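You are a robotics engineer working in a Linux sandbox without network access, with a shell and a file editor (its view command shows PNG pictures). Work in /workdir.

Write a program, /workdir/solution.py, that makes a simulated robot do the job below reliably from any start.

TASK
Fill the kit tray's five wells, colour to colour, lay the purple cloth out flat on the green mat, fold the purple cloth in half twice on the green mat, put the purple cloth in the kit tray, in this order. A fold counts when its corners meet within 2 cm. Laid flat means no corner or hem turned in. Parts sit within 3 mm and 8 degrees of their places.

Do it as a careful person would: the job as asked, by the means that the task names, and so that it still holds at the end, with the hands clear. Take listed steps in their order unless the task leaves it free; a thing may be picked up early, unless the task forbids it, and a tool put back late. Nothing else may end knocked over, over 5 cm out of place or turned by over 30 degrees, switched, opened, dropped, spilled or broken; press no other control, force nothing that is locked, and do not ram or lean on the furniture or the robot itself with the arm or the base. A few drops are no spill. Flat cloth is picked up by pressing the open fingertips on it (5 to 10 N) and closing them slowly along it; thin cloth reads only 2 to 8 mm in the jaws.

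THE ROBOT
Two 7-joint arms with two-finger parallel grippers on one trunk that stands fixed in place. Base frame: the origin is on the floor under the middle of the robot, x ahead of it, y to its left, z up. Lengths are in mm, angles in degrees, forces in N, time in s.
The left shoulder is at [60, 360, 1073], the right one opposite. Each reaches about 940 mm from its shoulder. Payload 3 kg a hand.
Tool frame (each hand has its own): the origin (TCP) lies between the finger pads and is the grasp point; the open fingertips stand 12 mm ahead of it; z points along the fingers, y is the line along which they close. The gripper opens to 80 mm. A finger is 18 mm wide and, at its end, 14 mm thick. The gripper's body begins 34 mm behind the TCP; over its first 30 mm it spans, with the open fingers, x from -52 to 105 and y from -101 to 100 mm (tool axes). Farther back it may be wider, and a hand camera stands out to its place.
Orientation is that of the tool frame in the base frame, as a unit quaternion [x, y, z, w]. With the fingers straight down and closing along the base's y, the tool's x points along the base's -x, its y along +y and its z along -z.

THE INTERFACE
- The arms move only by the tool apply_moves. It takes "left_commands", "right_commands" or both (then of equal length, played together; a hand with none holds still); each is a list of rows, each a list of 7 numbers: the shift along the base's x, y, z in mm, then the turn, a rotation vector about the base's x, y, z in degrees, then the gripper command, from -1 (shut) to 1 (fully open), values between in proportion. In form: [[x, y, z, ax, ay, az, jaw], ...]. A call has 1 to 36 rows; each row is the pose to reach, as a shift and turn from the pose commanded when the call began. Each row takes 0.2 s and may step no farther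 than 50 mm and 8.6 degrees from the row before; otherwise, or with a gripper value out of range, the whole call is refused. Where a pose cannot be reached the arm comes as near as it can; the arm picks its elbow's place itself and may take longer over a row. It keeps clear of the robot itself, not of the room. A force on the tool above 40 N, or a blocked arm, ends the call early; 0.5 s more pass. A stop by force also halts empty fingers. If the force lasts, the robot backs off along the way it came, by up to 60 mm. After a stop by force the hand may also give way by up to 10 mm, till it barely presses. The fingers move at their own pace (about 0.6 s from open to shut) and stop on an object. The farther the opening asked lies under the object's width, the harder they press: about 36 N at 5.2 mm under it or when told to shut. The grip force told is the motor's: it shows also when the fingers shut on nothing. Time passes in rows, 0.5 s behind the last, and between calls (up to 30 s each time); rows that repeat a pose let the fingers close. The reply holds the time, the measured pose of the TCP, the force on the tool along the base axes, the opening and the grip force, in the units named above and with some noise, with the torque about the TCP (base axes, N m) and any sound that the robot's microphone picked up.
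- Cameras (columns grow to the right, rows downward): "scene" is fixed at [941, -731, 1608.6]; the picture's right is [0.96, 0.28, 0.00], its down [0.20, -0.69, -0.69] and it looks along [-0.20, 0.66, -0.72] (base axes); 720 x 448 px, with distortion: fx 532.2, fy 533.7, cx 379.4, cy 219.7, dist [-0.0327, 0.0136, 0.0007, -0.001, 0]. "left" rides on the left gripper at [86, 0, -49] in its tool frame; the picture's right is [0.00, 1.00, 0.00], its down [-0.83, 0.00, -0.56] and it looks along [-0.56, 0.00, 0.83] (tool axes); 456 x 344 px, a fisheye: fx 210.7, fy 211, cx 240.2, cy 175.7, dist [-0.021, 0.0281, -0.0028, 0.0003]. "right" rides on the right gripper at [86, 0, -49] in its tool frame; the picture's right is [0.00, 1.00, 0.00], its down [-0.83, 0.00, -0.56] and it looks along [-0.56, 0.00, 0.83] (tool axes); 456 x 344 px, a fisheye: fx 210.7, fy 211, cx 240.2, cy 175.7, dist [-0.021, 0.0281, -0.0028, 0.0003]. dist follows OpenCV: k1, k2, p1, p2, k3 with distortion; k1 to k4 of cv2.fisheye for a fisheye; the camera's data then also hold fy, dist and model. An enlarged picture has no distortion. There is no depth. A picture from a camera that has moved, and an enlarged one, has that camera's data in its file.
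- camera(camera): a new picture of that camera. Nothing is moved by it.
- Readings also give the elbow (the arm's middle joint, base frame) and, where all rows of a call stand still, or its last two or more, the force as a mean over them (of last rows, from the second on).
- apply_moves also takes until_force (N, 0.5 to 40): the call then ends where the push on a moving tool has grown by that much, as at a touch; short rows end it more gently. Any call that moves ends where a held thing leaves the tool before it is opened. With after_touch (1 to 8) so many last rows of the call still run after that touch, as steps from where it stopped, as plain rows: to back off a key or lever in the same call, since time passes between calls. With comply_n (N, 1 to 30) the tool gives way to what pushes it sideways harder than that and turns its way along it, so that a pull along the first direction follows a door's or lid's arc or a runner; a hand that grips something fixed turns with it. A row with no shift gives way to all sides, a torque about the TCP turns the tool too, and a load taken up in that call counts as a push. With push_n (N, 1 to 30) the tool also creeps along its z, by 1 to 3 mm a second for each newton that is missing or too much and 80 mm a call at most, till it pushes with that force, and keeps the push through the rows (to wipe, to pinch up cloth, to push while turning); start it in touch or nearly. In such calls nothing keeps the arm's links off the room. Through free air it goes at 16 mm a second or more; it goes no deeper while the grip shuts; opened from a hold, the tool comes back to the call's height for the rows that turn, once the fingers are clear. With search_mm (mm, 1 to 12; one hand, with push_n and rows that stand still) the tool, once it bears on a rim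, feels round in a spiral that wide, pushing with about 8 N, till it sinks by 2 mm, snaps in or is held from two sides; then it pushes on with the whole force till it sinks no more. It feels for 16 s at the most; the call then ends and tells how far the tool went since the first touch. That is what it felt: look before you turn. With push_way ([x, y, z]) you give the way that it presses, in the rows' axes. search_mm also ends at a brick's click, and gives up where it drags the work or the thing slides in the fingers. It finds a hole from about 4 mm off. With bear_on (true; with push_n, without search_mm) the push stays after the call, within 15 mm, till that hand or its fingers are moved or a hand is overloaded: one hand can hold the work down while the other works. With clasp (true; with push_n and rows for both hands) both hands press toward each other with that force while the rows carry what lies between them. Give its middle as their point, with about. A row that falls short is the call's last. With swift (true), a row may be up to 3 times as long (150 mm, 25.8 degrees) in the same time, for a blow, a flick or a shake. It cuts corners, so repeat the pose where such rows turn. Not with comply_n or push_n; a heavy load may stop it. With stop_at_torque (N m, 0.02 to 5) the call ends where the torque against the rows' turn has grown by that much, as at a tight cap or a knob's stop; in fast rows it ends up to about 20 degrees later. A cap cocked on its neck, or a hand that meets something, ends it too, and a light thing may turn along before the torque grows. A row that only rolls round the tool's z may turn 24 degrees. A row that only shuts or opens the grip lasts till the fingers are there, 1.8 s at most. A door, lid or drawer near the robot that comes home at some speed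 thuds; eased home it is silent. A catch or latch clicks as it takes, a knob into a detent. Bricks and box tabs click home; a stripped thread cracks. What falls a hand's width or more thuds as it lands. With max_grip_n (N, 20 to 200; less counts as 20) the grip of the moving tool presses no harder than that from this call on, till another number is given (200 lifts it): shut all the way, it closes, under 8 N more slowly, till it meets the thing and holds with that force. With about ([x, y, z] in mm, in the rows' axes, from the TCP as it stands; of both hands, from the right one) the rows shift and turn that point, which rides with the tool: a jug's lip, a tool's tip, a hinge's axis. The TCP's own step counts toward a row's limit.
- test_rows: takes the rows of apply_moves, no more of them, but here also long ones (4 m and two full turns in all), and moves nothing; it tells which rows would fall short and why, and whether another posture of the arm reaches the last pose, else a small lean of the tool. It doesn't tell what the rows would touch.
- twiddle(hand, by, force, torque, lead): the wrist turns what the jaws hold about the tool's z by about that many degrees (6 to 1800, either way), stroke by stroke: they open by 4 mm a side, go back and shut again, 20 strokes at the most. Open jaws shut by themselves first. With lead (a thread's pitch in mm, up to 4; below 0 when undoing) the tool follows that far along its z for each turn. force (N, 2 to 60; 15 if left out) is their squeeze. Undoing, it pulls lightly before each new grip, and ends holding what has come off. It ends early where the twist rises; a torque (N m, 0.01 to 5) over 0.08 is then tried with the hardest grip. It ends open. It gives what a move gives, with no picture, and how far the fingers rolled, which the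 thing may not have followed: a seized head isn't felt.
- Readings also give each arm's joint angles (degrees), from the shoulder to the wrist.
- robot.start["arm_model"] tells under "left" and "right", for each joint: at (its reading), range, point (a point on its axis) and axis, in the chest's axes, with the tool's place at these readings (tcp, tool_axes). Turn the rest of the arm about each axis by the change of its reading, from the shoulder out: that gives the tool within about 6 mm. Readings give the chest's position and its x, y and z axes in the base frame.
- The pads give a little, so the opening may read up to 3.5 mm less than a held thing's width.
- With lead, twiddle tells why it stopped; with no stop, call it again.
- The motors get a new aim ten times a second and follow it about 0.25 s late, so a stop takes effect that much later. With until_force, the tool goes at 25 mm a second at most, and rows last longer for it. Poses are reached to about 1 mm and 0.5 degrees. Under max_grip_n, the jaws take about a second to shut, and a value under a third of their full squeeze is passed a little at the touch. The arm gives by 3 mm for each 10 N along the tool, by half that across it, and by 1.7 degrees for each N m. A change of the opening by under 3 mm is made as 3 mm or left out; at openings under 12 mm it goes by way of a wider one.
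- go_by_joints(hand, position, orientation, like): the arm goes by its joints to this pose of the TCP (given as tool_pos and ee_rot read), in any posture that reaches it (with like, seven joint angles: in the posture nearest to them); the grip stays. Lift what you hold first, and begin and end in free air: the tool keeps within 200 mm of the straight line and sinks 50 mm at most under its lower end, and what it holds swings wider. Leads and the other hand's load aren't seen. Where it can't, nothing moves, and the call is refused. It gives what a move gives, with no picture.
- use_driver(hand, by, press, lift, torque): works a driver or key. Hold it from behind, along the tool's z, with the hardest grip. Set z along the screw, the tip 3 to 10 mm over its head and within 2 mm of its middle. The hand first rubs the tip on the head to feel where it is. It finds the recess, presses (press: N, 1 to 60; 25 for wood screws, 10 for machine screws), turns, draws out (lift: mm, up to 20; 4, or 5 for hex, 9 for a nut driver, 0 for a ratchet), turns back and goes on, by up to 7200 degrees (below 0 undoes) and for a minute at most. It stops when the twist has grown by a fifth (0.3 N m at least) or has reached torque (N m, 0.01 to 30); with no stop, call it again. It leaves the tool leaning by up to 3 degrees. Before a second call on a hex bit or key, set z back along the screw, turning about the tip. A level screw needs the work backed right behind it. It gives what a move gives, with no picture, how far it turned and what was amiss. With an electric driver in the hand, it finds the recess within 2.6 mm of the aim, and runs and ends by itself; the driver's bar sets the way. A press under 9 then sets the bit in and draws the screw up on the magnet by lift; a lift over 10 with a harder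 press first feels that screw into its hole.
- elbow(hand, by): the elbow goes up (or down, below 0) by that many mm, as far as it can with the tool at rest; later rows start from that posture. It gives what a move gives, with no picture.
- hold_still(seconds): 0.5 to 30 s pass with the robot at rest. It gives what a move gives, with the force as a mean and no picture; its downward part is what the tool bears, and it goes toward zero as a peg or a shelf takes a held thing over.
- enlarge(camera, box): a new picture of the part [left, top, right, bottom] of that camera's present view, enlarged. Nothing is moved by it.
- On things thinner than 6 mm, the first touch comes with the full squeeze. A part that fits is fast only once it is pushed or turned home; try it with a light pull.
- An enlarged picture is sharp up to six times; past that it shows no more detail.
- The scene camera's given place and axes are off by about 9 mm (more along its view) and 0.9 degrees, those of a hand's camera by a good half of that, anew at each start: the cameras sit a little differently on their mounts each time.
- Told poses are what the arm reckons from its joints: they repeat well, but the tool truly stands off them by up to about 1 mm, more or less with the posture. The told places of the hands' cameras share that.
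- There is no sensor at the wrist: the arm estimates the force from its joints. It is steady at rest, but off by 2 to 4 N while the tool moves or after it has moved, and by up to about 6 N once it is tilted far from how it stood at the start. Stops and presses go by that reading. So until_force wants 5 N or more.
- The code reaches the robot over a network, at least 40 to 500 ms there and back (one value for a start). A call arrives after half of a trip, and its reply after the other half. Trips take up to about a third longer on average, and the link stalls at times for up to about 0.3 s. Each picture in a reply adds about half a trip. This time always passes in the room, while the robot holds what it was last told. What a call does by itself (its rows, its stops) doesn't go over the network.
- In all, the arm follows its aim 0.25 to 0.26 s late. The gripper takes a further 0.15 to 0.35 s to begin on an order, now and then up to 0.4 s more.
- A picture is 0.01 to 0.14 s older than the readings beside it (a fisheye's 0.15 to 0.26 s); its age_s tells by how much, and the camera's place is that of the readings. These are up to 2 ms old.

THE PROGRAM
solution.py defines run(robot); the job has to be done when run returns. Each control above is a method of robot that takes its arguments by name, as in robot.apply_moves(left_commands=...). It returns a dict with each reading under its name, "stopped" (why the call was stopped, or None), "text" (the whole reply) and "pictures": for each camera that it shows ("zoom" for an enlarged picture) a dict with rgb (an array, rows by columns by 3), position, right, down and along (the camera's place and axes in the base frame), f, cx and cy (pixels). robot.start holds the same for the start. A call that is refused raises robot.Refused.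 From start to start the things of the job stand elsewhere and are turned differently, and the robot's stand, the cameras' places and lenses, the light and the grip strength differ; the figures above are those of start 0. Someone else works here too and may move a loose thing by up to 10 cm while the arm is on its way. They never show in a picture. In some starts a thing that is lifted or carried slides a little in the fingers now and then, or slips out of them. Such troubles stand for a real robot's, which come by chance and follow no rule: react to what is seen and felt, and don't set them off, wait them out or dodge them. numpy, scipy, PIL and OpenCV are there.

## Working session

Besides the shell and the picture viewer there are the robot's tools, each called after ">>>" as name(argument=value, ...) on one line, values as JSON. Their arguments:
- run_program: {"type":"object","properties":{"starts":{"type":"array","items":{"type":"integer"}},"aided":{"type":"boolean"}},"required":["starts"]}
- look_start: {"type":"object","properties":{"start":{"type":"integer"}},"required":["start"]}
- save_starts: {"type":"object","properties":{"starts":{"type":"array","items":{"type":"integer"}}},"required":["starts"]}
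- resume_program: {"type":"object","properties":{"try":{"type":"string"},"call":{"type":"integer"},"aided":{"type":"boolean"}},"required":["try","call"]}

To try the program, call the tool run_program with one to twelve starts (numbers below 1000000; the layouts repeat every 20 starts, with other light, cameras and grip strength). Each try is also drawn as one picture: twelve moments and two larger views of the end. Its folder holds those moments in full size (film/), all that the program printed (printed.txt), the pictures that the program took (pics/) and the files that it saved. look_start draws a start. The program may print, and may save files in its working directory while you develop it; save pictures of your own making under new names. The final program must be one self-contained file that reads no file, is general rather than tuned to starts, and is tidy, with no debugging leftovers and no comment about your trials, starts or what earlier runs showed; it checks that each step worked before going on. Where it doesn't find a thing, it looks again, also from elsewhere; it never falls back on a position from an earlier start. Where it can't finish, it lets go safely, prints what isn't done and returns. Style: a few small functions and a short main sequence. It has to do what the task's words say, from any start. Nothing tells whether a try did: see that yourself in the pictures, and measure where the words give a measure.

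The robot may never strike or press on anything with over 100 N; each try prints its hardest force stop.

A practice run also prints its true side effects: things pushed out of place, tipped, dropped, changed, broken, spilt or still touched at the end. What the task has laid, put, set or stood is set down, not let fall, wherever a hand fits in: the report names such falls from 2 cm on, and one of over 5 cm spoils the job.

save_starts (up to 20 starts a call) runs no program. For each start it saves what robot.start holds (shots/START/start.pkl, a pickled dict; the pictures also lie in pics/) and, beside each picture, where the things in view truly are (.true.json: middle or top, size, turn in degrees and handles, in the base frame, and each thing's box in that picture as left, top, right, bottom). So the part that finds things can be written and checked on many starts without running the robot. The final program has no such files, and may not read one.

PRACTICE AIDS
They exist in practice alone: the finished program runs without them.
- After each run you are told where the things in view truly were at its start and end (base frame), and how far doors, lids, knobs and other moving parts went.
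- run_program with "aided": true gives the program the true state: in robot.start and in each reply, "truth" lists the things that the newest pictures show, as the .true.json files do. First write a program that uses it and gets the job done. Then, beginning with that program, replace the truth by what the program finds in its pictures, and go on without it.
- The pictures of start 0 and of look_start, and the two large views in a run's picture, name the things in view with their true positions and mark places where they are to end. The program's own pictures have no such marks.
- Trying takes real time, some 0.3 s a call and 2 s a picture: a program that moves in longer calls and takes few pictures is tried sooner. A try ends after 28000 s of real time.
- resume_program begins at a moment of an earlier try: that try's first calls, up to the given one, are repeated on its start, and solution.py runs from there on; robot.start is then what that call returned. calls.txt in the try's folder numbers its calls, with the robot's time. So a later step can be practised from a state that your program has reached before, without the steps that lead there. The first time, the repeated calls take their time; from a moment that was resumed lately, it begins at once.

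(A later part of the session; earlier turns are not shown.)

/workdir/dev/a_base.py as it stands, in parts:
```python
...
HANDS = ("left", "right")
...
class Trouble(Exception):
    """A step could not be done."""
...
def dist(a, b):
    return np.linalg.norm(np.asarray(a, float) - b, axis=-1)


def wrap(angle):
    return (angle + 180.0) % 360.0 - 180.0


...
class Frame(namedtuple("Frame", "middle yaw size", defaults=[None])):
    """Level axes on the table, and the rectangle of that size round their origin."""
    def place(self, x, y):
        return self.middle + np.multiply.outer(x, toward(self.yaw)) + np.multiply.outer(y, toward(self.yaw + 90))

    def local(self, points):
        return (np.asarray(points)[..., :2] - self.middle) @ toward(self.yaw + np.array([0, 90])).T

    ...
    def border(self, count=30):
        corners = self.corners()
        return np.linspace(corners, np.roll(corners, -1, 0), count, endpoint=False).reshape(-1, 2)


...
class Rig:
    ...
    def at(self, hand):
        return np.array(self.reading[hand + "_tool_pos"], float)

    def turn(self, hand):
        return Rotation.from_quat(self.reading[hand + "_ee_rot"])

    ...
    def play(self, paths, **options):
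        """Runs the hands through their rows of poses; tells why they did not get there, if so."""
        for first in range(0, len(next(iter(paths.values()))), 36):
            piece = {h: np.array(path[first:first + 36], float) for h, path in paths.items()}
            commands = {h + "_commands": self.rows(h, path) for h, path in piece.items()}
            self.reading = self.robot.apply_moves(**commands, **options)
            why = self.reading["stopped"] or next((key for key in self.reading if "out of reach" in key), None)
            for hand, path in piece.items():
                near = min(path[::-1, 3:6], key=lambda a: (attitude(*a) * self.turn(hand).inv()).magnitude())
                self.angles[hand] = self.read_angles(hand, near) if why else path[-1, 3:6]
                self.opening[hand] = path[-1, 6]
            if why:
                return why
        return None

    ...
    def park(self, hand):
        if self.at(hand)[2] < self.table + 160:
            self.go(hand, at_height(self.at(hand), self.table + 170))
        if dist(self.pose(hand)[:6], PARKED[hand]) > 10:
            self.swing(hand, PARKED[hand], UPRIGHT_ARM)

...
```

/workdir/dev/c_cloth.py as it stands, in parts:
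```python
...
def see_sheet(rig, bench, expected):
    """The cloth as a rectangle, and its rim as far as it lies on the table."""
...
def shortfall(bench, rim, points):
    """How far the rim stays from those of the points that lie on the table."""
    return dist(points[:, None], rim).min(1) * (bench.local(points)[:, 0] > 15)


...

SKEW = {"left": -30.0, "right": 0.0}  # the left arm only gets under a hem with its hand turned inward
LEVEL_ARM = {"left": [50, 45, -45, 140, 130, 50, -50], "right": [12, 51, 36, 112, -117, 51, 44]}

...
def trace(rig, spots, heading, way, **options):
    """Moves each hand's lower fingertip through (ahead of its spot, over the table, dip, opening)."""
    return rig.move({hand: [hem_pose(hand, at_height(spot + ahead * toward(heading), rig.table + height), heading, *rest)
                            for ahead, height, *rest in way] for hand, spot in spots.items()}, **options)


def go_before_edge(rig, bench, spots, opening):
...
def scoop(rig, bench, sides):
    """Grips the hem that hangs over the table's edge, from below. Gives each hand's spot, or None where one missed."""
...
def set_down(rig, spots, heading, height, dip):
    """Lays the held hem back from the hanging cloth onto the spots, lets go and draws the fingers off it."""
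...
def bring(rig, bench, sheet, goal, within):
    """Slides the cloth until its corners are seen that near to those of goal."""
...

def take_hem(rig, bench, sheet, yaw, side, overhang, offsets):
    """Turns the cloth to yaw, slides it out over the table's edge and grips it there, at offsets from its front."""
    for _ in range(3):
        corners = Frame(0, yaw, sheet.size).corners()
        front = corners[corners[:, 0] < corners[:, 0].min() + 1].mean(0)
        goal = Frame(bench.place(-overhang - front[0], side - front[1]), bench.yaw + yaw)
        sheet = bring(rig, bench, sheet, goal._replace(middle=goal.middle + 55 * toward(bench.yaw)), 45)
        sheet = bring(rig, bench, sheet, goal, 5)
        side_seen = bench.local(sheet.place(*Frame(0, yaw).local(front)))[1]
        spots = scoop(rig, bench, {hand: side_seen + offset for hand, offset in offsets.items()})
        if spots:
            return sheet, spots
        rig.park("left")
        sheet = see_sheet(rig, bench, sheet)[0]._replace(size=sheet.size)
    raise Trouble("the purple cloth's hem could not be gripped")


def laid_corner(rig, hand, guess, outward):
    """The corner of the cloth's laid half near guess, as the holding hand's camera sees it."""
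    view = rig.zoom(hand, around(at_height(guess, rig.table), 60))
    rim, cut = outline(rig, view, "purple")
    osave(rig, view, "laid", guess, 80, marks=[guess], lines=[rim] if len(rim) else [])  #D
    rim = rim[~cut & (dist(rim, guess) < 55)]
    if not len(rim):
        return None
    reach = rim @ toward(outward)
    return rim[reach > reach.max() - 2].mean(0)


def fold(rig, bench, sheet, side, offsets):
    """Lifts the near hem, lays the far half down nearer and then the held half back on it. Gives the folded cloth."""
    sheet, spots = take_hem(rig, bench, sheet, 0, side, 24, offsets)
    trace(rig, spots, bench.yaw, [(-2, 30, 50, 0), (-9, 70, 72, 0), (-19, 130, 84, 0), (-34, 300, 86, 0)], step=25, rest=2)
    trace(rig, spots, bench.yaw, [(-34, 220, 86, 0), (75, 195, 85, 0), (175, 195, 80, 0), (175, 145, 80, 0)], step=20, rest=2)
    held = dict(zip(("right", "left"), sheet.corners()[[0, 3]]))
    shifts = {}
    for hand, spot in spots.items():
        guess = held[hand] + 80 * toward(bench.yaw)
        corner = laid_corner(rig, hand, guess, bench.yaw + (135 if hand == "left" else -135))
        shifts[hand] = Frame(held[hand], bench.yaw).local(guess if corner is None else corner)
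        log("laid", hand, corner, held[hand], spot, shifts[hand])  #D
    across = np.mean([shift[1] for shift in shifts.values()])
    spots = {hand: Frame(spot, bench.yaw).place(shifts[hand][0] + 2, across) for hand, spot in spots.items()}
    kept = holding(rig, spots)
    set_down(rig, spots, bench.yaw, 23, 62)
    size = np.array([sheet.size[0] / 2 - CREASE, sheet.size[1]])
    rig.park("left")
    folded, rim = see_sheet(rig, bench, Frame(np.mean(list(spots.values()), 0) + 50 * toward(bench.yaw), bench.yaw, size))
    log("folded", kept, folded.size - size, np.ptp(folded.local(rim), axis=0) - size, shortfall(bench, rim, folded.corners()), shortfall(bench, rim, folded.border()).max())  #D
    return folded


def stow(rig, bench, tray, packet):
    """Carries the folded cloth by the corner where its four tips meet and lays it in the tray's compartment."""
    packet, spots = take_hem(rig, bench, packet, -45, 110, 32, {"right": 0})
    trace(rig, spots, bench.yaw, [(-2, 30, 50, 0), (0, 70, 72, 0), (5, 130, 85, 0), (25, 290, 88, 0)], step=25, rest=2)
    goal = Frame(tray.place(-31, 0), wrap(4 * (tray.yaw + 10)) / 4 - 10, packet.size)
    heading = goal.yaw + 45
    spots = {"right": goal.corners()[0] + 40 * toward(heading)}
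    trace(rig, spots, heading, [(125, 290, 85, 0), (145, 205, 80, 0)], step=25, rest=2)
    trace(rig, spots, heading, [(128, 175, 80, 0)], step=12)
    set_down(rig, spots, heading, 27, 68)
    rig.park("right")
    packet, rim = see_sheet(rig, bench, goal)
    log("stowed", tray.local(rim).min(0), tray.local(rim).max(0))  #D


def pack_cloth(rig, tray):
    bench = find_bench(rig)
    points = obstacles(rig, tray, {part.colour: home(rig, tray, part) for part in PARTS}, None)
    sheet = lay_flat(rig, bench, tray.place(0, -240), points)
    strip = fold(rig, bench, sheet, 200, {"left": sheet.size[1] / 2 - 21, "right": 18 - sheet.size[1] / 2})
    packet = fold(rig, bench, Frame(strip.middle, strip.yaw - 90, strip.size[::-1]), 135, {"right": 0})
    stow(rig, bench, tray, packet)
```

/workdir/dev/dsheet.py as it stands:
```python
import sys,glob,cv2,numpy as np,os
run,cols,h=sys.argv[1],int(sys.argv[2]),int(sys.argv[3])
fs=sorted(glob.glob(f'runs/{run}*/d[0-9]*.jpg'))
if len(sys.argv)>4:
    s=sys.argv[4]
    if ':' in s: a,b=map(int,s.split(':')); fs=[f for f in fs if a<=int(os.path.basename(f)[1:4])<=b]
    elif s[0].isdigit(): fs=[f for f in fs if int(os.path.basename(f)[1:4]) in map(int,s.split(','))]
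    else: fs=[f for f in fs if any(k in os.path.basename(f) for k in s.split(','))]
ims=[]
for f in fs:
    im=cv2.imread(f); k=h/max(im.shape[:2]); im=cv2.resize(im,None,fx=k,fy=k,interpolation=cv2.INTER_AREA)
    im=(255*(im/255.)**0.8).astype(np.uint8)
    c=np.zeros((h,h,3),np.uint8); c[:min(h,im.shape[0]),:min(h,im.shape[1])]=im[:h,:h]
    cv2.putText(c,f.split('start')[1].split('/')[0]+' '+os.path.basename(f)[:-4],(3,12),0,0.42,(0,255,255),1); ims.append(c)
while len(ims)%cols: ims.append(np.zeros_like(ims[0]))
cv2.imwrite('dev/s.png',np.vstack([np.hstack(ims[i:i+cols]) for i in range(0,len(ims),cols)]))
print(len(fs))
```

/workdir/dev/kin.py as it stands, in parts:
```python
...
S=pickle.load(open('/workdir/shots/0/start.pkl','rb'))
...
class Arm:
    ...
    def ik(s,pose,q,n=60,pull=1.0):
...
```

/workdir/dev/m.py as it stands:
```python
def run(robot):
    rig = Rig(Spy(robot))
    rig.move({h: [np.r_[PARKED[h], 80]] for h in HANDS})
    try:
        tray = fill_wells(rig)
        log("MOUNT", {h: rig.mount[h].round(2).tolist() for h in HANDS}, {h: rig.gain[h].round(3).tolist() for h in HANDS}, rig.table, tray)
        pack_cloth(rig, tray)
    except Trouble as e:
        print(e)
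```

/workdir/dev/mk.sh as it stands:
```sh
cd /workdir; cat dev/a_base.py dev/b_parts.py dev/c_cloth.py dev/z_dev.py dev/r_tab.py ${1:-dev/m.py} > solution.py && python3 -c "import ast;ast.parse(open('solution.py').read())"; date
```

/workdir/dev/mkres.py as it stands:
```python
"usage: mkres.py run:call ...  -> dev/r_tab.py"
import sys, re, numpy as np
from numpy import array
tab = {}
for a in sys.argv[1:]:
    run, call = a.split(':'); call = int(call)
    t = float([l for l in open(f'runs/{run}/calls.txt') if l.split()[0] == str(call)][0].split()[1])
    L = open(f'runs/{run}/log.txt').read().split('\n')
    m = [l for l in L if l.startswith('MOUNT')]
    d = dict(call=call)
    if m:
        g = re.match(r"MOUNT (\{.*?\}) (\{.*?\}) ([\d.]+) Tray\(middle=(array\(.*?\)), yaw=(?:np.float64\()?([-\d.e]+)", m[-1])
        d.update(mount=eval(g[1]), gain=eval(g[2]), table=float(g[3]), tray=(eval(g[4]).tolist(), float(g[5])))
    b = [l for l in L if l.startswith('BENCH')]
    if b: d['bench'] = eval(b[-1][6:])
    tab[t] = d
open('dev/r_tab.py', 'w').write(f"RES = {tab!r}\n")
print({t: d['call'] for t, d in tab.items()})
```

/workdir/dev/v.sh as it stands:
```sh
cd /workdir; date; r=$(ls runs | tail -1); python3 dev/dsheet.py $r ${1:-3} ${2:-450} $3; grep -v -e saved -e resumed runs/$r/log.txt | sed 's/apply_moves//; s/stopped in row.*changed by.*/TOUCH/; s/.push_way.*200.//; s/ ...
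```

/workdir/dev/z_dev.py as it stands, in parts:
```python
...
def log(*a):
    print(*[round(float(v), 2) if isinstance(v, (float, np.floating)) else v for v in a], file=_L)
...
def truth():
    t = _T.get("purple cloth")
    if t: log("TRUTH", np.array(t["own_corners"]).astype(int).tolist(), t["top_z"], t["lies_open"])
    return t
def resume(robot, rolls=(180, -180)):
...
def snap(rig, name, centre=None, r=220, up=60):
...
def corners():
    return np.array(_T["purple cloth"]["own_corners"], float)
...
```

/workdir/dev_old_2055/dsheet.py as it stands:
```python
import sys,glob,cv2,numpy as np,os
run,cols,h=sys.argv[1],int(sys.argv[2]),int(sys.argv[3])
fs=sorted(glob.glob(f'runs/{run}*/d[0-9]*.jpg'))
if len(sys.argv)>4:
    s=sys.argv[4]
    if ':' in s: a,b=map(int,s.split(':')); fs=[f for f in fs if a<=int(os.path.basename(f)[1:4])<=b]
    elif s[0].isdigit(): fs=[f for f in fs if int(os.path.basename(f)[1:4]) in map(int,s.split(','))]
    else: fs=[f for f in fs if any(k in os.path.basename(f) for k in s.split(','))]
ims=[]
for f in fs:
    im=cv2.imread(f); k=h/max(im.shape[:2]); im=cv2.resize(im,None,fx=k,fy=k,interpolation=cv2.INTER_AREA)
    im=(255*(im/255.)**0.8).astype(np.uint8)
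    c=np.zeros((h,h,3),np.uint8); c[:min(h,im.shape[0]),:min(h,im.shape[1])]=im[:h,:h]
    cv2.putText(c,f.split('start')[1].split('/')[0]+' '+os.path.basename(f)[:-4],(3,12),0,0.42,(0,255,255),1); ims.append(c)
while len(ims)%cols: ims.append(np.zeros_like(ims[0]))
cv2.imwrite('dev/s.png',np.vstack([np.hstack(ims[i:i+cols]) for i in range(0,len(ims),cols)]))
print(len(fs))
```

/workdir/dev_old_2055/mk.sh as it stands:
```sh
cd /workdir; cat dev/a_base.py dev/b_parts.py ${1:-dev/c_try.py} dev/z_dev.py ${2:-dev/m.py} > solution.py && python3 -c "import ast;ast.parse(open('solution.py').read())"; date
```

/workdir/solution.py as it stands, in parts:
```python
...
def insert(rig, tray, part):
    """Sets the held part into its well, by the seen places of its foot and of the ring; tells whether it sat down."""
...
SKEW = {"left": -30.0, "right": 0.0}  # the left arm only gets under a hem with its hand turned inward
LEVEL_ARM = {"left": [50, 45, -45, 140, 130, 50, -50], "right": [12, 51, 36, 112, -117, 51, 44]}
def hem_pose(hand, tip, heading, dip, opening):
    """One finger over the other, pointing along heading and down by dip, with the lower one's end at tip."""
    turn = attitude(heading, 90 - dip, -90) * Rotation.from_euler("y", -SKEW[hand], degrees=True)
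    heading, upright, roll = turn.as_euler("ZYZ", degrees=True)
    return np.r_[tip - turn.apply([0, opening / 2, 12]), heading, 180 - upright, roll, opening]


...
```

View /workdir/dev/s.png

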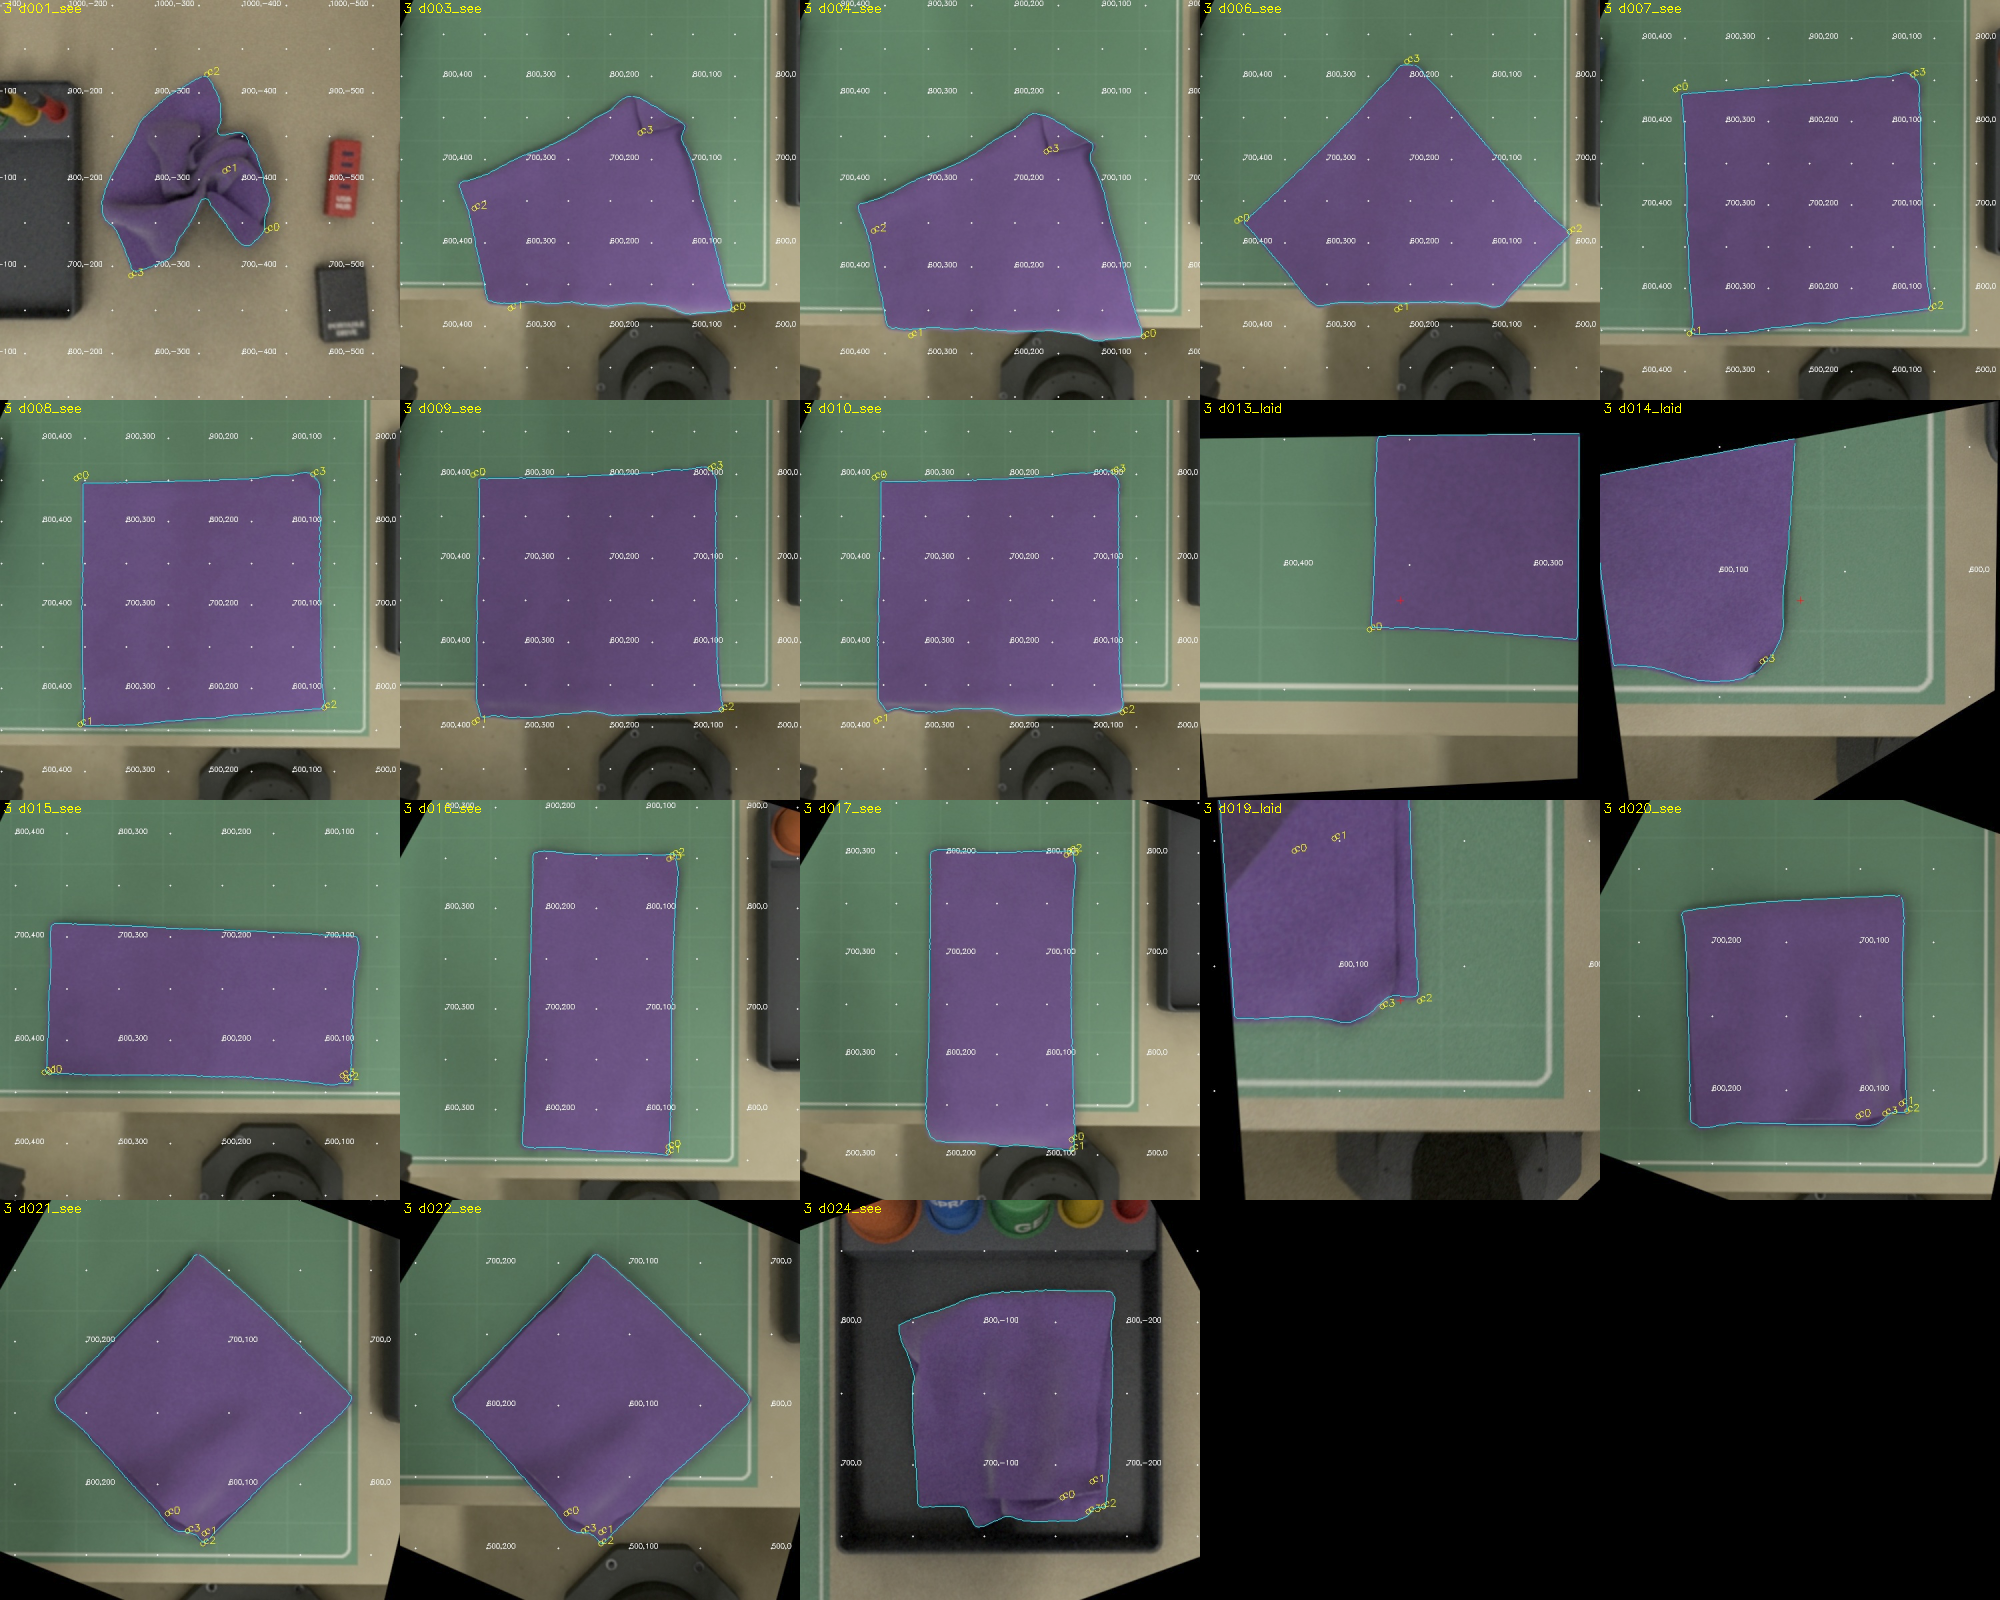

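```bash
cd /workdir; cat dev/kin.py; cat dev/k2.py; sed -n '/d010_see/,/d020_see/p' runs/050_start3/log.txt | grep '^#' | sed 's/apply_moves//; s/stopped in row.*changed by.*/TOUCH/; s/, /,/g; s/ F\[[^]]*\]//g; s/ e\[[^]]*\]//g; s/ ([0-9]*s)//' | cut -c1-220
```

```text
import pickle, numpy as np
from scipy.spatial.transform import Rotation as R
from scipy.optimize import least_squares
np.set_printoptions(precision=0, suppress=True, linewidth=200)
S=pickle.load(open('/workdir/shots/0/start.pkl','rb'))
def att(h,t,r): return R.from_euler("ZYZ",[h,180-t,r],degrees=True).as_matrix()
def rot(a,t):
    K=np.array([[0,-a[2],a[1]],[a[2],0,-a[0]],[-a[1],a[0],0]]); return np.eye(3)+np.sin(t)*K+(1-np.cos(t))*K@K
class Arm:
    def __init__(s,h):
        m=S['arm_model'][h]; s.at=np.array(m['at']); s.rg=np.array(m['range']); s.P=np.array(m['point'])+[0,0,1073]; s.A=np.array(m['axis']); s.A/=np.linalg.norm(s.A,axis=1,keepdims=True)
        s.t=np.array(m['tcp'])+[0,0,1073]; s.T=np.array(m['tool_axes']).T
    def fk(s,q):
        M,b=np.eye(3),np.zeros(3); P,A=[],[]
        for p,a,d in zip(s.P,s.A,np.radians(q-s.at)):
            P.append(M@p+b); A.append(M@a); r=rot(a,d); b=M@(p-r@p)+b; M=M@r
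        return M@s.t+b,M@s.T,np.array(P),np.array(A)
    def ik(s,pose,q,n=60,pull=1.0):
        q=np.array(q,float); T=att(*pose[3:6])
        for i in range(n):
            t,M,P,A=s.fk(q); J=np.radians(np.vstack([np.cross(A,t-P).T,200*A.T]))
            e=np.r_[pose[:3]-t,200*R.from_matrix(T@M.T).as_rotvec()]
            Ji=J.T@np.linalg.inv(J@J.T+.05*np.eye(6)); g=np.exp(-(q-s.rg[:,0])/15)-np.exp(-(s.rg[:,1]-q)/15)
            N=np.linalg.svd(J)[2][-1]; dq=Ji@e+pull*N*np.clip(20*(N@g),-4,4)*(i<n-6)
            q=np.clip(q+dq*min(1,15/np.abs(dq).max()),s.rg[:,0],s.rg[:,1])
        return q,np.linalg.norm(e),s.margin(q)
    def margin(s,q): return min((q-s.rg[:,0]).min(),(s.rg[:,1]-q).min())
if __name__=="__main__":
    a=Arm("right")
    for y in (60,170,-170,-300):
      for h in (-25,0,25):
        for t in (45,60):
          for r in (-90,90):
            out=[]
            for seed in ([-30,50,70,120,-100,30,r/2],[80,50,-60,120,100,30,r/2]):
                q,e,m=a.ik(np.array([530,y,742,h,t,r]),seed)
                out.append(f"{q} e{a.fk(q)[2][3]} m={m:.0f}" if e<1 else "-")
            print(y,h,t,r,*out,sep="  ")
from kin import *
a=Arm("right")
for y in (40,160,-160,-290):
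  for h in (0,20):
    for t in (30,40,50):
        out=[]
        for r in (-90,90):
            q,e,m=a.ik(np.array([530,y,742,h,t,r]),[np.degrees(np.arctan2(y+360,470)),40,0,110,0,0,r],pull=0.3)
            out.append(f"{q} e{a.fk(q)[2][3]} m={m:.0f}" if e<1 else "-")
        print(y,h,t,*out,sep="  ")
#241 t=468.1 go_by_joints {'hand': 'left'} l:[456.7,420.5,938.4] w79.7 g0.1 q[-8,-13,-11,161,90,40,-21] r:[560.0,-380.0,1050.0] w20.2 g0.0 q[37,-18,-40,144,-20,31,-168]  
#242 t=473.8 go_by_joints {'hand': 'right'} l:[456.8,420.3,938.5] w79.7 g0.1 q[-7,-13,-11,161,90,40,-21] r:[457.3,-63.3,939.1] w20.2 g0.1 q[37,0,1,145,-96,26,36]  
#243 t=475.7   l:[474.9,339.1,860.5] w61.9 g0.1 q[0,3,-5,158,124,44,-49] r:[475.9,86.9,861.8] w60.4 g0.1 q[42,26,10,122,-96,41,45]  
#244 t=478.6   l:[529.9,339.9,739.7] w61.9 g0.0 q[-3,34,-5,142,135,64,-68] r:[531.1,86.4,741.8] w60.4 g0.1 q[45,47,5,108,-114,49,61]  
#245 t=480.7   l:[529.4,339.1,772.6] w61.9 g0.1 q[-2,28,-5,146,135,62,-67] r:[530.8,85.8,772.5] w60.4 g0.1 q[45,42,6,110,-113,49,59]  
#246 t=483.8  {'max_grip_n': 200} l:[515.9,339.5,747.8] w2.0 g9.2 q[-3,32,-6,146,136,65,-70] r:[515.9,86.4,747.4] w1.9 g32.8 q[46,45,6,110,-113,51,61]  
#249 t=491.0   l:[487.8,339.2,1049.4] w2.0 g9.5 q[0,-18,-7,143,32,59,63] r:[492.0,87.0,1052.2] w1.9 g33.1 q[3,16,47,106,-18,60,-31]  
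#250 t=496.1   l:[697.4,338.9,896.5] w2.0 g9.4 q[0,27,-4,110,48,46,47] r:[699.3,85.3,898.2] w1.9 g33.1 q[15,53,31,70,-36,57,-36]  
#253 t=500.9   l:[590.4,350.8,772.9] w2.0 g9.8 q[-9,30,7,128,96,28,-13] r:[578.2,98.1,774.5] w1.9 g32.9 q[31,46,11,99,-67,27,8]  
#254 t=503.4   l:[597.8,351.9,777.1] w19.2 g0.1 q[-10,30,7,128,96,28,-12] r:[585.0,98.5,778.6] w16.2 g0.0 q[31,46,11,98,-67,27,7]  
#255 t=506.3   l:[548.4,350.7,868.0] w19.2 g0.1 q[-10,10,7,142,87,30,-1] r:[535.7,98.4,869.1] w16.2 g0.1 q[30,31,16,111,-61,31,4]  
#256 t=507.5   l:[528.2,352.3,933.7] w19.2 g0.1 q[-10,-3,6,148,77,33,11] r:[515.3,99.2,935.4] w16.2 g0.1 q[27,22,20,115,-52,34,-2]  
#257 t=512.6 go_by_joints {'hand': 'left'} l:[520.0,560.3,1050.1] w19.2 g0.0 q[15,-18,-39,143,-21,31,-165] r:[515.3,99.1,935.3] w16.2 g0.2 q[27,22,20,115,-52,35,-2]  
#258 t=517.4 go_by_joints {'hand': 'right'} l:[520.1,560.2,1050.1] w19.2 g0.1 q[15,-18,-39,143,-21,31,-165] r:[559.8,-379.7,1050.4] w16.2 g0.1 q[36,-18,-39,144,-20,31,-167]  
#259 t=520.2   l:[576.3,236.8,966.1] w77.9 g0.0 q[42,0,-28,143,0,16,-180]  
#261 t=523.1   l:[636.2,172.4,800.5] w77.9 g0.1 q[37,35,-19,113,19,33,-178]  
#262 t=526.3  {'until_force': 5} l:[636.2,173.3,754.1] w77.9 g0.1 q[35,41,-16,111,22,29,-180] TOUCH
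#263 t=530.0  {'push_n': 8} l:[756.7,146.5,753.7] w77.9 g0.4 q[38,62,-29,75,34,50,-90]  
#264 t=531.9   l:[755.9,147.6,840.8] w77.9 g0.1 q[41,53,-32,80,31,55,-90]  
#265 t=536.6   l:[648.0,166.5,973.9] w77.9 g0.0 q[39,12,-21,125,10,22,-187]  
#267 t=539.2   l:[637.0,147.8,800.2] w77.9 g0.0 q[38,36,-18,111,19,34,-177]  
#268 t=542.5  {'until_force': 5} l:[638.0,147.4,754.6] w77.9 g0.1 q[35,42,-15,109,20,30,-178] TOUCH
#269 t=544.8  {'push_n': 8} l:[584.8,146.4,754.0] w77.9 g0.2 q[37,37,-13,120,20,24,-175]  
#270 t=546.6   l:[582.5,147.1,841.0] w77.9 g0.0 q[42,25,-19,123,14,33,-172]  
#271 t=548.9   l:[594.5,168.5,974.4] w77.9 g0.0 q[40,4,-20,135,4,20,-183]  
#273 t=551.7 go_by_joints {'hand': 'left'} l:[519.7,559.9,1049.8] w77.9 g0.1 q[15,-18,-39,143,-21,31,-165] r:[560.1,-379.6,1050.1] w16.2 g0.1 q[37,-18,-40,144,-20,31,-168]  
#274 t=557.3 go_by_joints {'hand': 'right'} l:[520.7,559.7,1050.1] w77.9 g0.0 q[15,-18,-39,143,-20,31,-165] r:[457.0,-1.8,939.7] w16.2 g0.1 q[-16,10,63,138,-92,38,33]  
#275 t=559.1   r:[477.0,148.1,861.4] w60.2 g0.1 q[13,45,50,112,-106,65,36]  
#276 t=562.0   r:[532.3,148.2,741.1] w60.2 g0.1 q[22,61,37,99,-124,68,46]  
#277 t=564.1   r:[530.8,147.7,773.3] w60.2 g0.1 q[21,57,38,102,-122,68,45]  
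#278 t=567.0  {'max_grip_n': 200} r:[518.0,148.7,751.4] w2.7 g33.3 q[22,60,38,102,-124,71,47]  
#280 t=571.8   r:[490.2,147.3,1048.0] w2.7 g33.3 q[-5,48,77,91,-51,79,-11]  
#281 t=576.6   r:[700.3,147.0,897.8] w2.7 g32.9 q[16,72,56,48,-62,72,-31]  
#283 t=580.7   r:[605.7,141.4,774.7] w2.7 g32.7 q[9,65,46,85,-90,50,5]  
#284 t=583.3   r:[613.0,140.1,778.9] w18.7 g0.1 q[9,65,46,85,-90,50,5]  
#285 t=586.1   r:[563.9,141.7,869.2] w18.7 g0.0 q[4,52,53,97,-84,55,7]  
#286 t=587.4   r:[542.3,141.3,934.7] w18.7 g0.0 q[0,46,60,101,-78,58,4]  
#287 t=592.3 go_by_joints {'hand': 'right'} l:[520.7,559.5,1050.2] w77.9 g0.1 q[15,-18,-39,143,-20,31,-165] r:[560.3,-380.6,1049.8] w18.7 g0.2 q[35,-18,-38,144,-19,31,-168]  
#288 t=595.6   l:[600.0,163.1,935.8] w77.9 g0.2 q[40,10,-19,135,11,14,-188]  
```

```bash
cd /workdir; python3 dev/dsheet.py 050_start3 3 560 shut; cp dev/s.png dev/s1.png; ls runs/050_start3/film
```

```text
4
00_0s.png
01_24s.png
02_66s.png
03_93s.png
04_120s.png
05_149s.png
06_212s.png
07_269s.png
08_342s.png
09_428s.png
10_592s.png
11_668s.png
```

View /workdir/runs/050_start3/film.png

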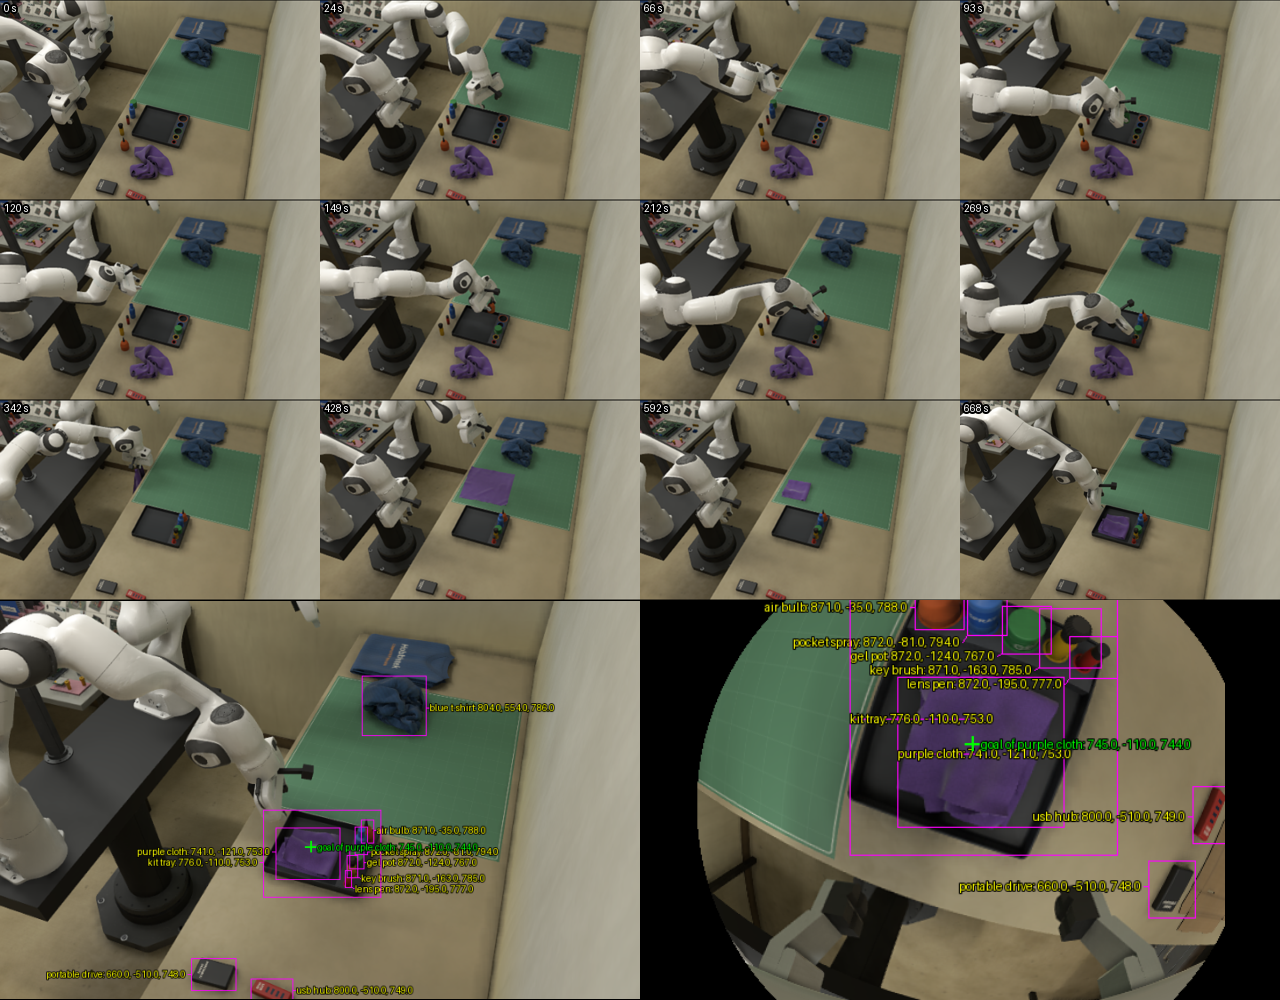

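```bash
cd /tmp/t && cat > k3.py <<'EOF'
import sys; sys.path.insert(0,'/workdir'); sys.path.insert(0,'/workdir/dev')
import solution as S
from kin import *
def test(hand, y, skew, way):
    S.SKEW[hand]=skew; a=Arm(hand); q=np.array(S.LEVEL_ARM[hand],float); out=[]
    for x,z,d in way:
        p=S.hem_pose(hand,np.array([x,y,z]),0,d,0); q,e,m=a.ik(p,q,n=40)
        out.append(f"{m:.0f}" if e<1 else f"X{e:.0f}")
    print(hand,y,skew,*out)
fold=[(470,930,45),(470,830,40),(475,712,30),(526,740,30),(524,770,50),(517,810,72),(492,1040,86),(600,935,85),(701,935,80),(701,885,80),(640,840,80),(580,763,62)]
for y in (200,250,300):
    for s in (-30,-36): test("left",y,s,fold)
for y in (80,130,180):
    for s in (0,12): test("right",y,s,fold)
stow=[(526,1000,86),(650,1000,85),(760,950,80),(790,930,70),(810,930,75),(810,900,80),(740,840,75),(680,770,66)]
for s in (-30,-36): test("left",-50,s,stow)
for s in (0,12): test("right",-170,s,stow)
EOF
python3 k3.py
```

```text
Traceback (most recent call last):
  File "/tmp/t/k3.py", line 12, in <module>
    for s in (-30,-36): test("left",y,s,fold)
                        ~~~~^^^^^^^^^^^^^^^^^
  File "/tmp/t/k3.py", line 5, in test
    S.SKEW[hand]=skew; a=Arm(hand); q=np.array(S.LEVEL_ARM[hand],float); out=[]
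    ^^^^^^
AttributeError: 'dict' object has no attribute 'SKEW'
```

```bash
cd /tmp/t && sed -i 's/import solution as S/import solution as Z/; s/S\.\(SKEW\|LEVEL\|hem\)/Z.\1/g' k3.py && python3 k3.py
```

```text
left 200 -30 19 10 8 10 17 34 31 44 47 52 51 42
left 200 -36 18 16 15 18 28 33 31 45 55 60 52 48
left 250 -30 17 15 14 17 26 31 30 44 52 57 50 45
left 250 -36 16 14 21 25 32 31 30 45 63 64 52 45
left 300 -30 16 14 21 24 31 30 30 45 60 63 51 44
left 300 -36 14 14 24 30 31 31 30 46 64 65 53 43
right 80 0 47 50 44 46 59 61 67 61 50 47 53 55
right 80 12 44 40 28 28 45 49 58 61 51 49 53 35
right 130 0 55 58 46 49 55 57 74 56 43 41 48 51
right 130 12 51 45 33 35 54 54 67 57 46 44 50 39
right 180 0 65 56 42 44 50 52 67 50 X4 X2 42 44
right 180 12 59 50 39 41 51 53 69 52 40 37 45 42
left -50 -30 30 36 38 44 37 33 46 46
left -50 -36 39 41 43 46 41 37 47 48
right -170 0 39 63 57 57 52 49 57 45
right -170 12 37 60 56 55 51 48 55 29
```

```bash
cd /workdir; python3 - <<'EOF'
p='/workdir/dev/c_cloth.py'; s=open(p).read()
s=s.replace('''SKEW = {"left": -30.0, "right": 0.0}  # the left arm only gets under a hem with its hand turned inward''','''SKEW = {"left": -35.0, "right": 10.0}  # the hands point inward, so that they fit side by side''')
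s=s.replace('''shortfall(bench, rim, folded.border()).max())  #D''','''shortfall(bench, rim, folded.border()).max()); truth()  #D''')
s=s.replace('''tray.local(rim).max(0))  #D''','''tray.local(rim).max(0)); truth()  #D''')
open(p,'w').write(s)
p='/workdir/dev/z_dev.py'; s=open(p).read()
s=s.replace('''t["top_z"], t["lies_open"])''','''t["top_z"], t["lies_open"], "gaps", [int(dist(t["own_corners"][a], t["own_corners"][b])) for a, b in ((0, 1), (2, 3), (0, 3), (1, 2), (0, 2), (1, 3))])''')
open(p,'w').write(s)
EOF
cat > dev/m_r.py <<'EOF'
def run(robot):
    rig, tray, bench = resume(robot)
    strip = see_sheet(rig, bench, Frame(np.array([636., 220]), 0, np.array([140., 290])))[0]; truth()
    spots = {"left": bench.place(0, 290), "right": bench.place(0, 120)}
    go_before_edge(rig, bench, spots, 60)
    for dip in (40, 86):
        trace(rig, spots, 0, [(-60, 160, dip, 60)])
        why = trace(rig, {"left": bench.place(0, 190)}, 0, [(-60, 160, dip, 60)], step=3, until_force=5)
        tips = {h: rig.at(h) + rig.turn(h).apply([0, 30, 12]) for h in HANDS}
        log("spacing", dip, tips, tips["left"] - tips["right"], why)
        snap(rig, "touch", [470, 160], 150, 350)
        trace(rig, spots, 0, [(-60, 160, dip, 60)], step=10)
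EOF
python3 dev/mkres.py 050_start3:259; sh dev/mk.sh dev/m_r.py; sed -n '255,262p' runs/050_start3/calls.txt
```

```text
{520.2: 259}
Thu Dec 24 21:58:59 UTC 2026
255 506.3 s apply_moves
256 507.5 s apply_moves
257 512.6 s go_by_joints
258 517.4 s go_by_joints
259 520.2 s apply_moves
260 520.4 s enlarge
261 523.1 s apply_moves
262 526.3 s apply_moves
```

```bash
cd /workdir; python3 - <<'EOF'
p='/workdir/dev/c_cloth.py'; s=open(p).read()
a=s.index('def take_hem('); b=s.index('def laid_corner')
s=s[:a]+'''def take_hem(rig, bench, sheet):
    """Slides the cloth's near hem out over the table's edge and grips it with a hand at each corner."""
    goal = Frame(bench.place(sheet.size[0] / 2 - OVERHANG, 130 + sheet.size[1] / 4), bench.yaw)
    inset = min(19.0, (sheet.size[1] - HANDS_APART) / 2)
    for _ in range(3):
        sheet = bring(rig, bench, sheet, goal._replace(middle=goal.place(55, 0)), 45)
        sheet = bring(rig, bench, sheet, goal, 5)
        right, left = bench.local(sheet.corners()[[0, 3]])[:, 1]
        spots = scoop(rig, bench, {"left": left - inset, "right": right + inset})
        if spots:
            return sheet, spots
        sheet = see_sheet(rig, bench, sheet)[0]._replace(size=sheet.size)
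    raise Trouble("the purple cloth's hem could not be gripped")


'''+s[b:]
s=s.replace('''def fold(rig, bench, sheet, side, offsets):''','''def fold(rig, bench, sheet):''').replace("take_hem(rig, bench, sheet, 0, side, 24, offsets)","take_hem(rig, bench, sheet)")
s=s.replace('''LEVEL_ARM =''','''HANDS_APART, OVERHANG = 118.0, 24.0
LEVEL_ARM =''')
a=s.index('def stow('); b=s.index('def pack_cloth')
s=s[:a]+'''def stow(rig, bench, tray, packet):
    """Carries the folded cloth by the side where its hems meet and lays it in the tray's compartment."""
    packet, spots = take_hem(rig, bench, packet)
    trace(rig, spots, bench.yaw, [(-2, 30, 50, 0), (0, 70, 72, 0), (5, 130, 84, 0), (25, 220, 86, 0)], step=25, rest=2)
    snap(rig, "lifted", [560, 160], 120, 250)  #D
    goal = Frame(tray.place(-31, 0), wrap(4 * tray.yaw) / 4, packet.size)
    spots = {hand: goal.place(*packet.local(spot)) for hand, spot in spots.items()}
    trace(rig, spots, goal.yaw, [(80, 220, 86, 0), (115, 165, 82, 0)], step=25, rest=2)
    snap(rig, "over", [750, -110], 120, 200)  #D
    trace(rig, spots, goal.yaw, [(110, 130, 80, 0)], step=12)
    set_down(rig, spots, goal.yaw, 27, 64)
    rig.park("left")
    packet, rim = see_sheet(rig, bench, goal)
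    log("stowed", tray.local(rim).min(0), tray.local(rim).max(0)); truth()  #D


'''+s[b:]
a=s.index('    strip = fold(')
s=s[:a]+'''    strip = fold(rig, bench, sheet)
    packet = fold(rig, bench, Frame(strip.middle, strip.yaw - 90, strip.size[::-1]))
    stow(rig, bench, tray, packet)
'''
open(p,'w').write(s)
EOF
cat >> dev/m_r.py <<'EOF'
    if tips["left"][1] - tips["right"][1] < 112:
        packet = fold(rig, bench, Frame(strip.middle, strip.yaw - 90, strip.size[::-1]))
        stow(rig, bench, tray, packet)
EOF
sh dev/mk.sh dev/m_r.py
cat > dev/w.sh <<'EOF'
# usage: w.sh run  -> condensed log without calls
cd /workdir; grep -v -e '^#' -e MOUNT -e resumed runs/$1/log.txt | tr '\n' '|' | sed 's/saved //g; s/|d0/\nd0/g; s/  */ /g; s/\([0-9]\.[0-9]\)[0-9]/\1/g; s/, /,/g' | cut -c1-${2:-330}; echo; cat runs/$1/printed.txt | tail -5
EOF
cat > dev/c.sh <<'EOF'
# usage: c.sh run from to -> calls
cd /workdir; sed -n "/$2/,/$3/p" runs/$1/log.txt | sed 's/apply_moves//; s/stopped in row.*as much as was asked.*/TOUCH/; s/, /,/g; s/ q\[[^]]*\] e\[[^]]*\]//g; s/ ([0-9]*s)//; s/\([0-9]\{3\}\)\.[0-9]/\1/g' | cut -c1-${4:-220}
EOF
```

```text
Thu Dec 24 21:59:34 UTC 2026
```

>>> resume_program(try="050_start3", call=259, aided=true)

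```text
start 3: the program crashed; ended at 666 s after 62 calls; force stops 0; side effects: none; picture: runs/052_start3/film.png
truly, at the start (base frame, mm): air bulb middle [648.0, -292.0, 784.0], turned -116.0 degrees; pocket spray middle [602.0, -92.0, 790.0], turned -114.0 degrees; gel pot middle [577.0, -22.0, 763.0], turned -103.0 degrees; key brush middle [597.0, -219.0, 781.0], turned -74.0 degrees; lens pen middle [599.0, -146.0, 773.0], turned -68.0 degrees; purple cloth middle [796.0, -354.0, 760.0], its own corners [[742.0, -428.0, 742.0], [810.0, -380.0, 741.0], [921.0, -359.0, 741.0], [690.0, -272.0, 741.0]], 31% lying open; green mat top [885.0, 360.0, 740.0], turned -90.0 degrees; kit tray top [745.0, -110.0, 744.0], turned -90.0 degrees; portable drive middle [660.0, -510.0, 748.0], turned -86.0 degrees; flat mailing box left front ear middle [644.0, -601.0, 741.0], turned to -0.0 degrees (shut 90.0, open 0.0); usb hub middle [800.0, -510.0, 749.0], turned -95.0 degrees; flat mailing box left side middle [740.0, -601.0, 741.0], turned to 0.0 degrees (shut 90.0, open 0.0)
truly, at the end (base frame, mm): air bulb middle [871.0, -35.0, 788.0], turned -161.0 degrees; pocket spray middle [872.0, -81.0, 794.0], turned -77.0 degrees; gel pot middle [872.0, -124.0, 767.0], turned -54.0 degrees; key brush middle [871.0, -163.0, 785.0], turned -36.0 degrees; lens pen middle [872.0, -195.0, 777.0], turned -3.0 degrees; purple cloth middle [788.0, 181.0, 743.0], its own corners [[709.0, 324.0, 741.0], [728.0, 330.0, 750.0], [724.0, 37.0, 744.0], [715.0, 42.0, 749.0]], 53% lying open; green mat top [885.0, 360.0, 740.0], turned -90.0 degrees; kit tray top [745.0, -110.0, 744.0], turned -90.0 degrees; portable drive middle [660.0, -510.0, 748.0],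 turned -86.0 degrees; flat mailing box left front ear middle [644.0, -601.0, 741.0], turned to -0.0 degrees (shut 90.0, open 0.0); usb hub middle [800.0, -510.0, 749.0], turned -95.0 degrees; flat mailing box left side middle [740.0, -601.0, 741.0], turned to 0.0 degrees (shut 90.0, open 0.0)
truly, parts that move: flat mailing box left front ear turns from 90 (shut) to 0 (open) degrees: -0 at the start, -0 to -0 on the way, -0 at the end; flat mailing box left side turns from 90 (shut) to 0 (open) degrees: 0 at the start, 0 to 0 on the way, 0 at the end
Traceback (most recent call last):
  File "solution.py", line 1207, in run
    packet = fold(rig, bench, Frame(strip.middle, strip.yaw - 90, strip.size[::-1]))
  File "solution.py", line 1050, in fold
    sheet, spots = take_hem(rig, bench, sheet)
                   ~~~~~~~~^^^^^^^^^^^^^^^^^^^
  File "solution.py", line 1027, in take_hem
    sheet = bring(rig, bench, sheet, goal, 5)
  File "solution.py", line 910, in bring
    raise Trouble("the purple cloth would not slide into place")
<run_path>.Trouble: the purple cloth would not slide into place
```

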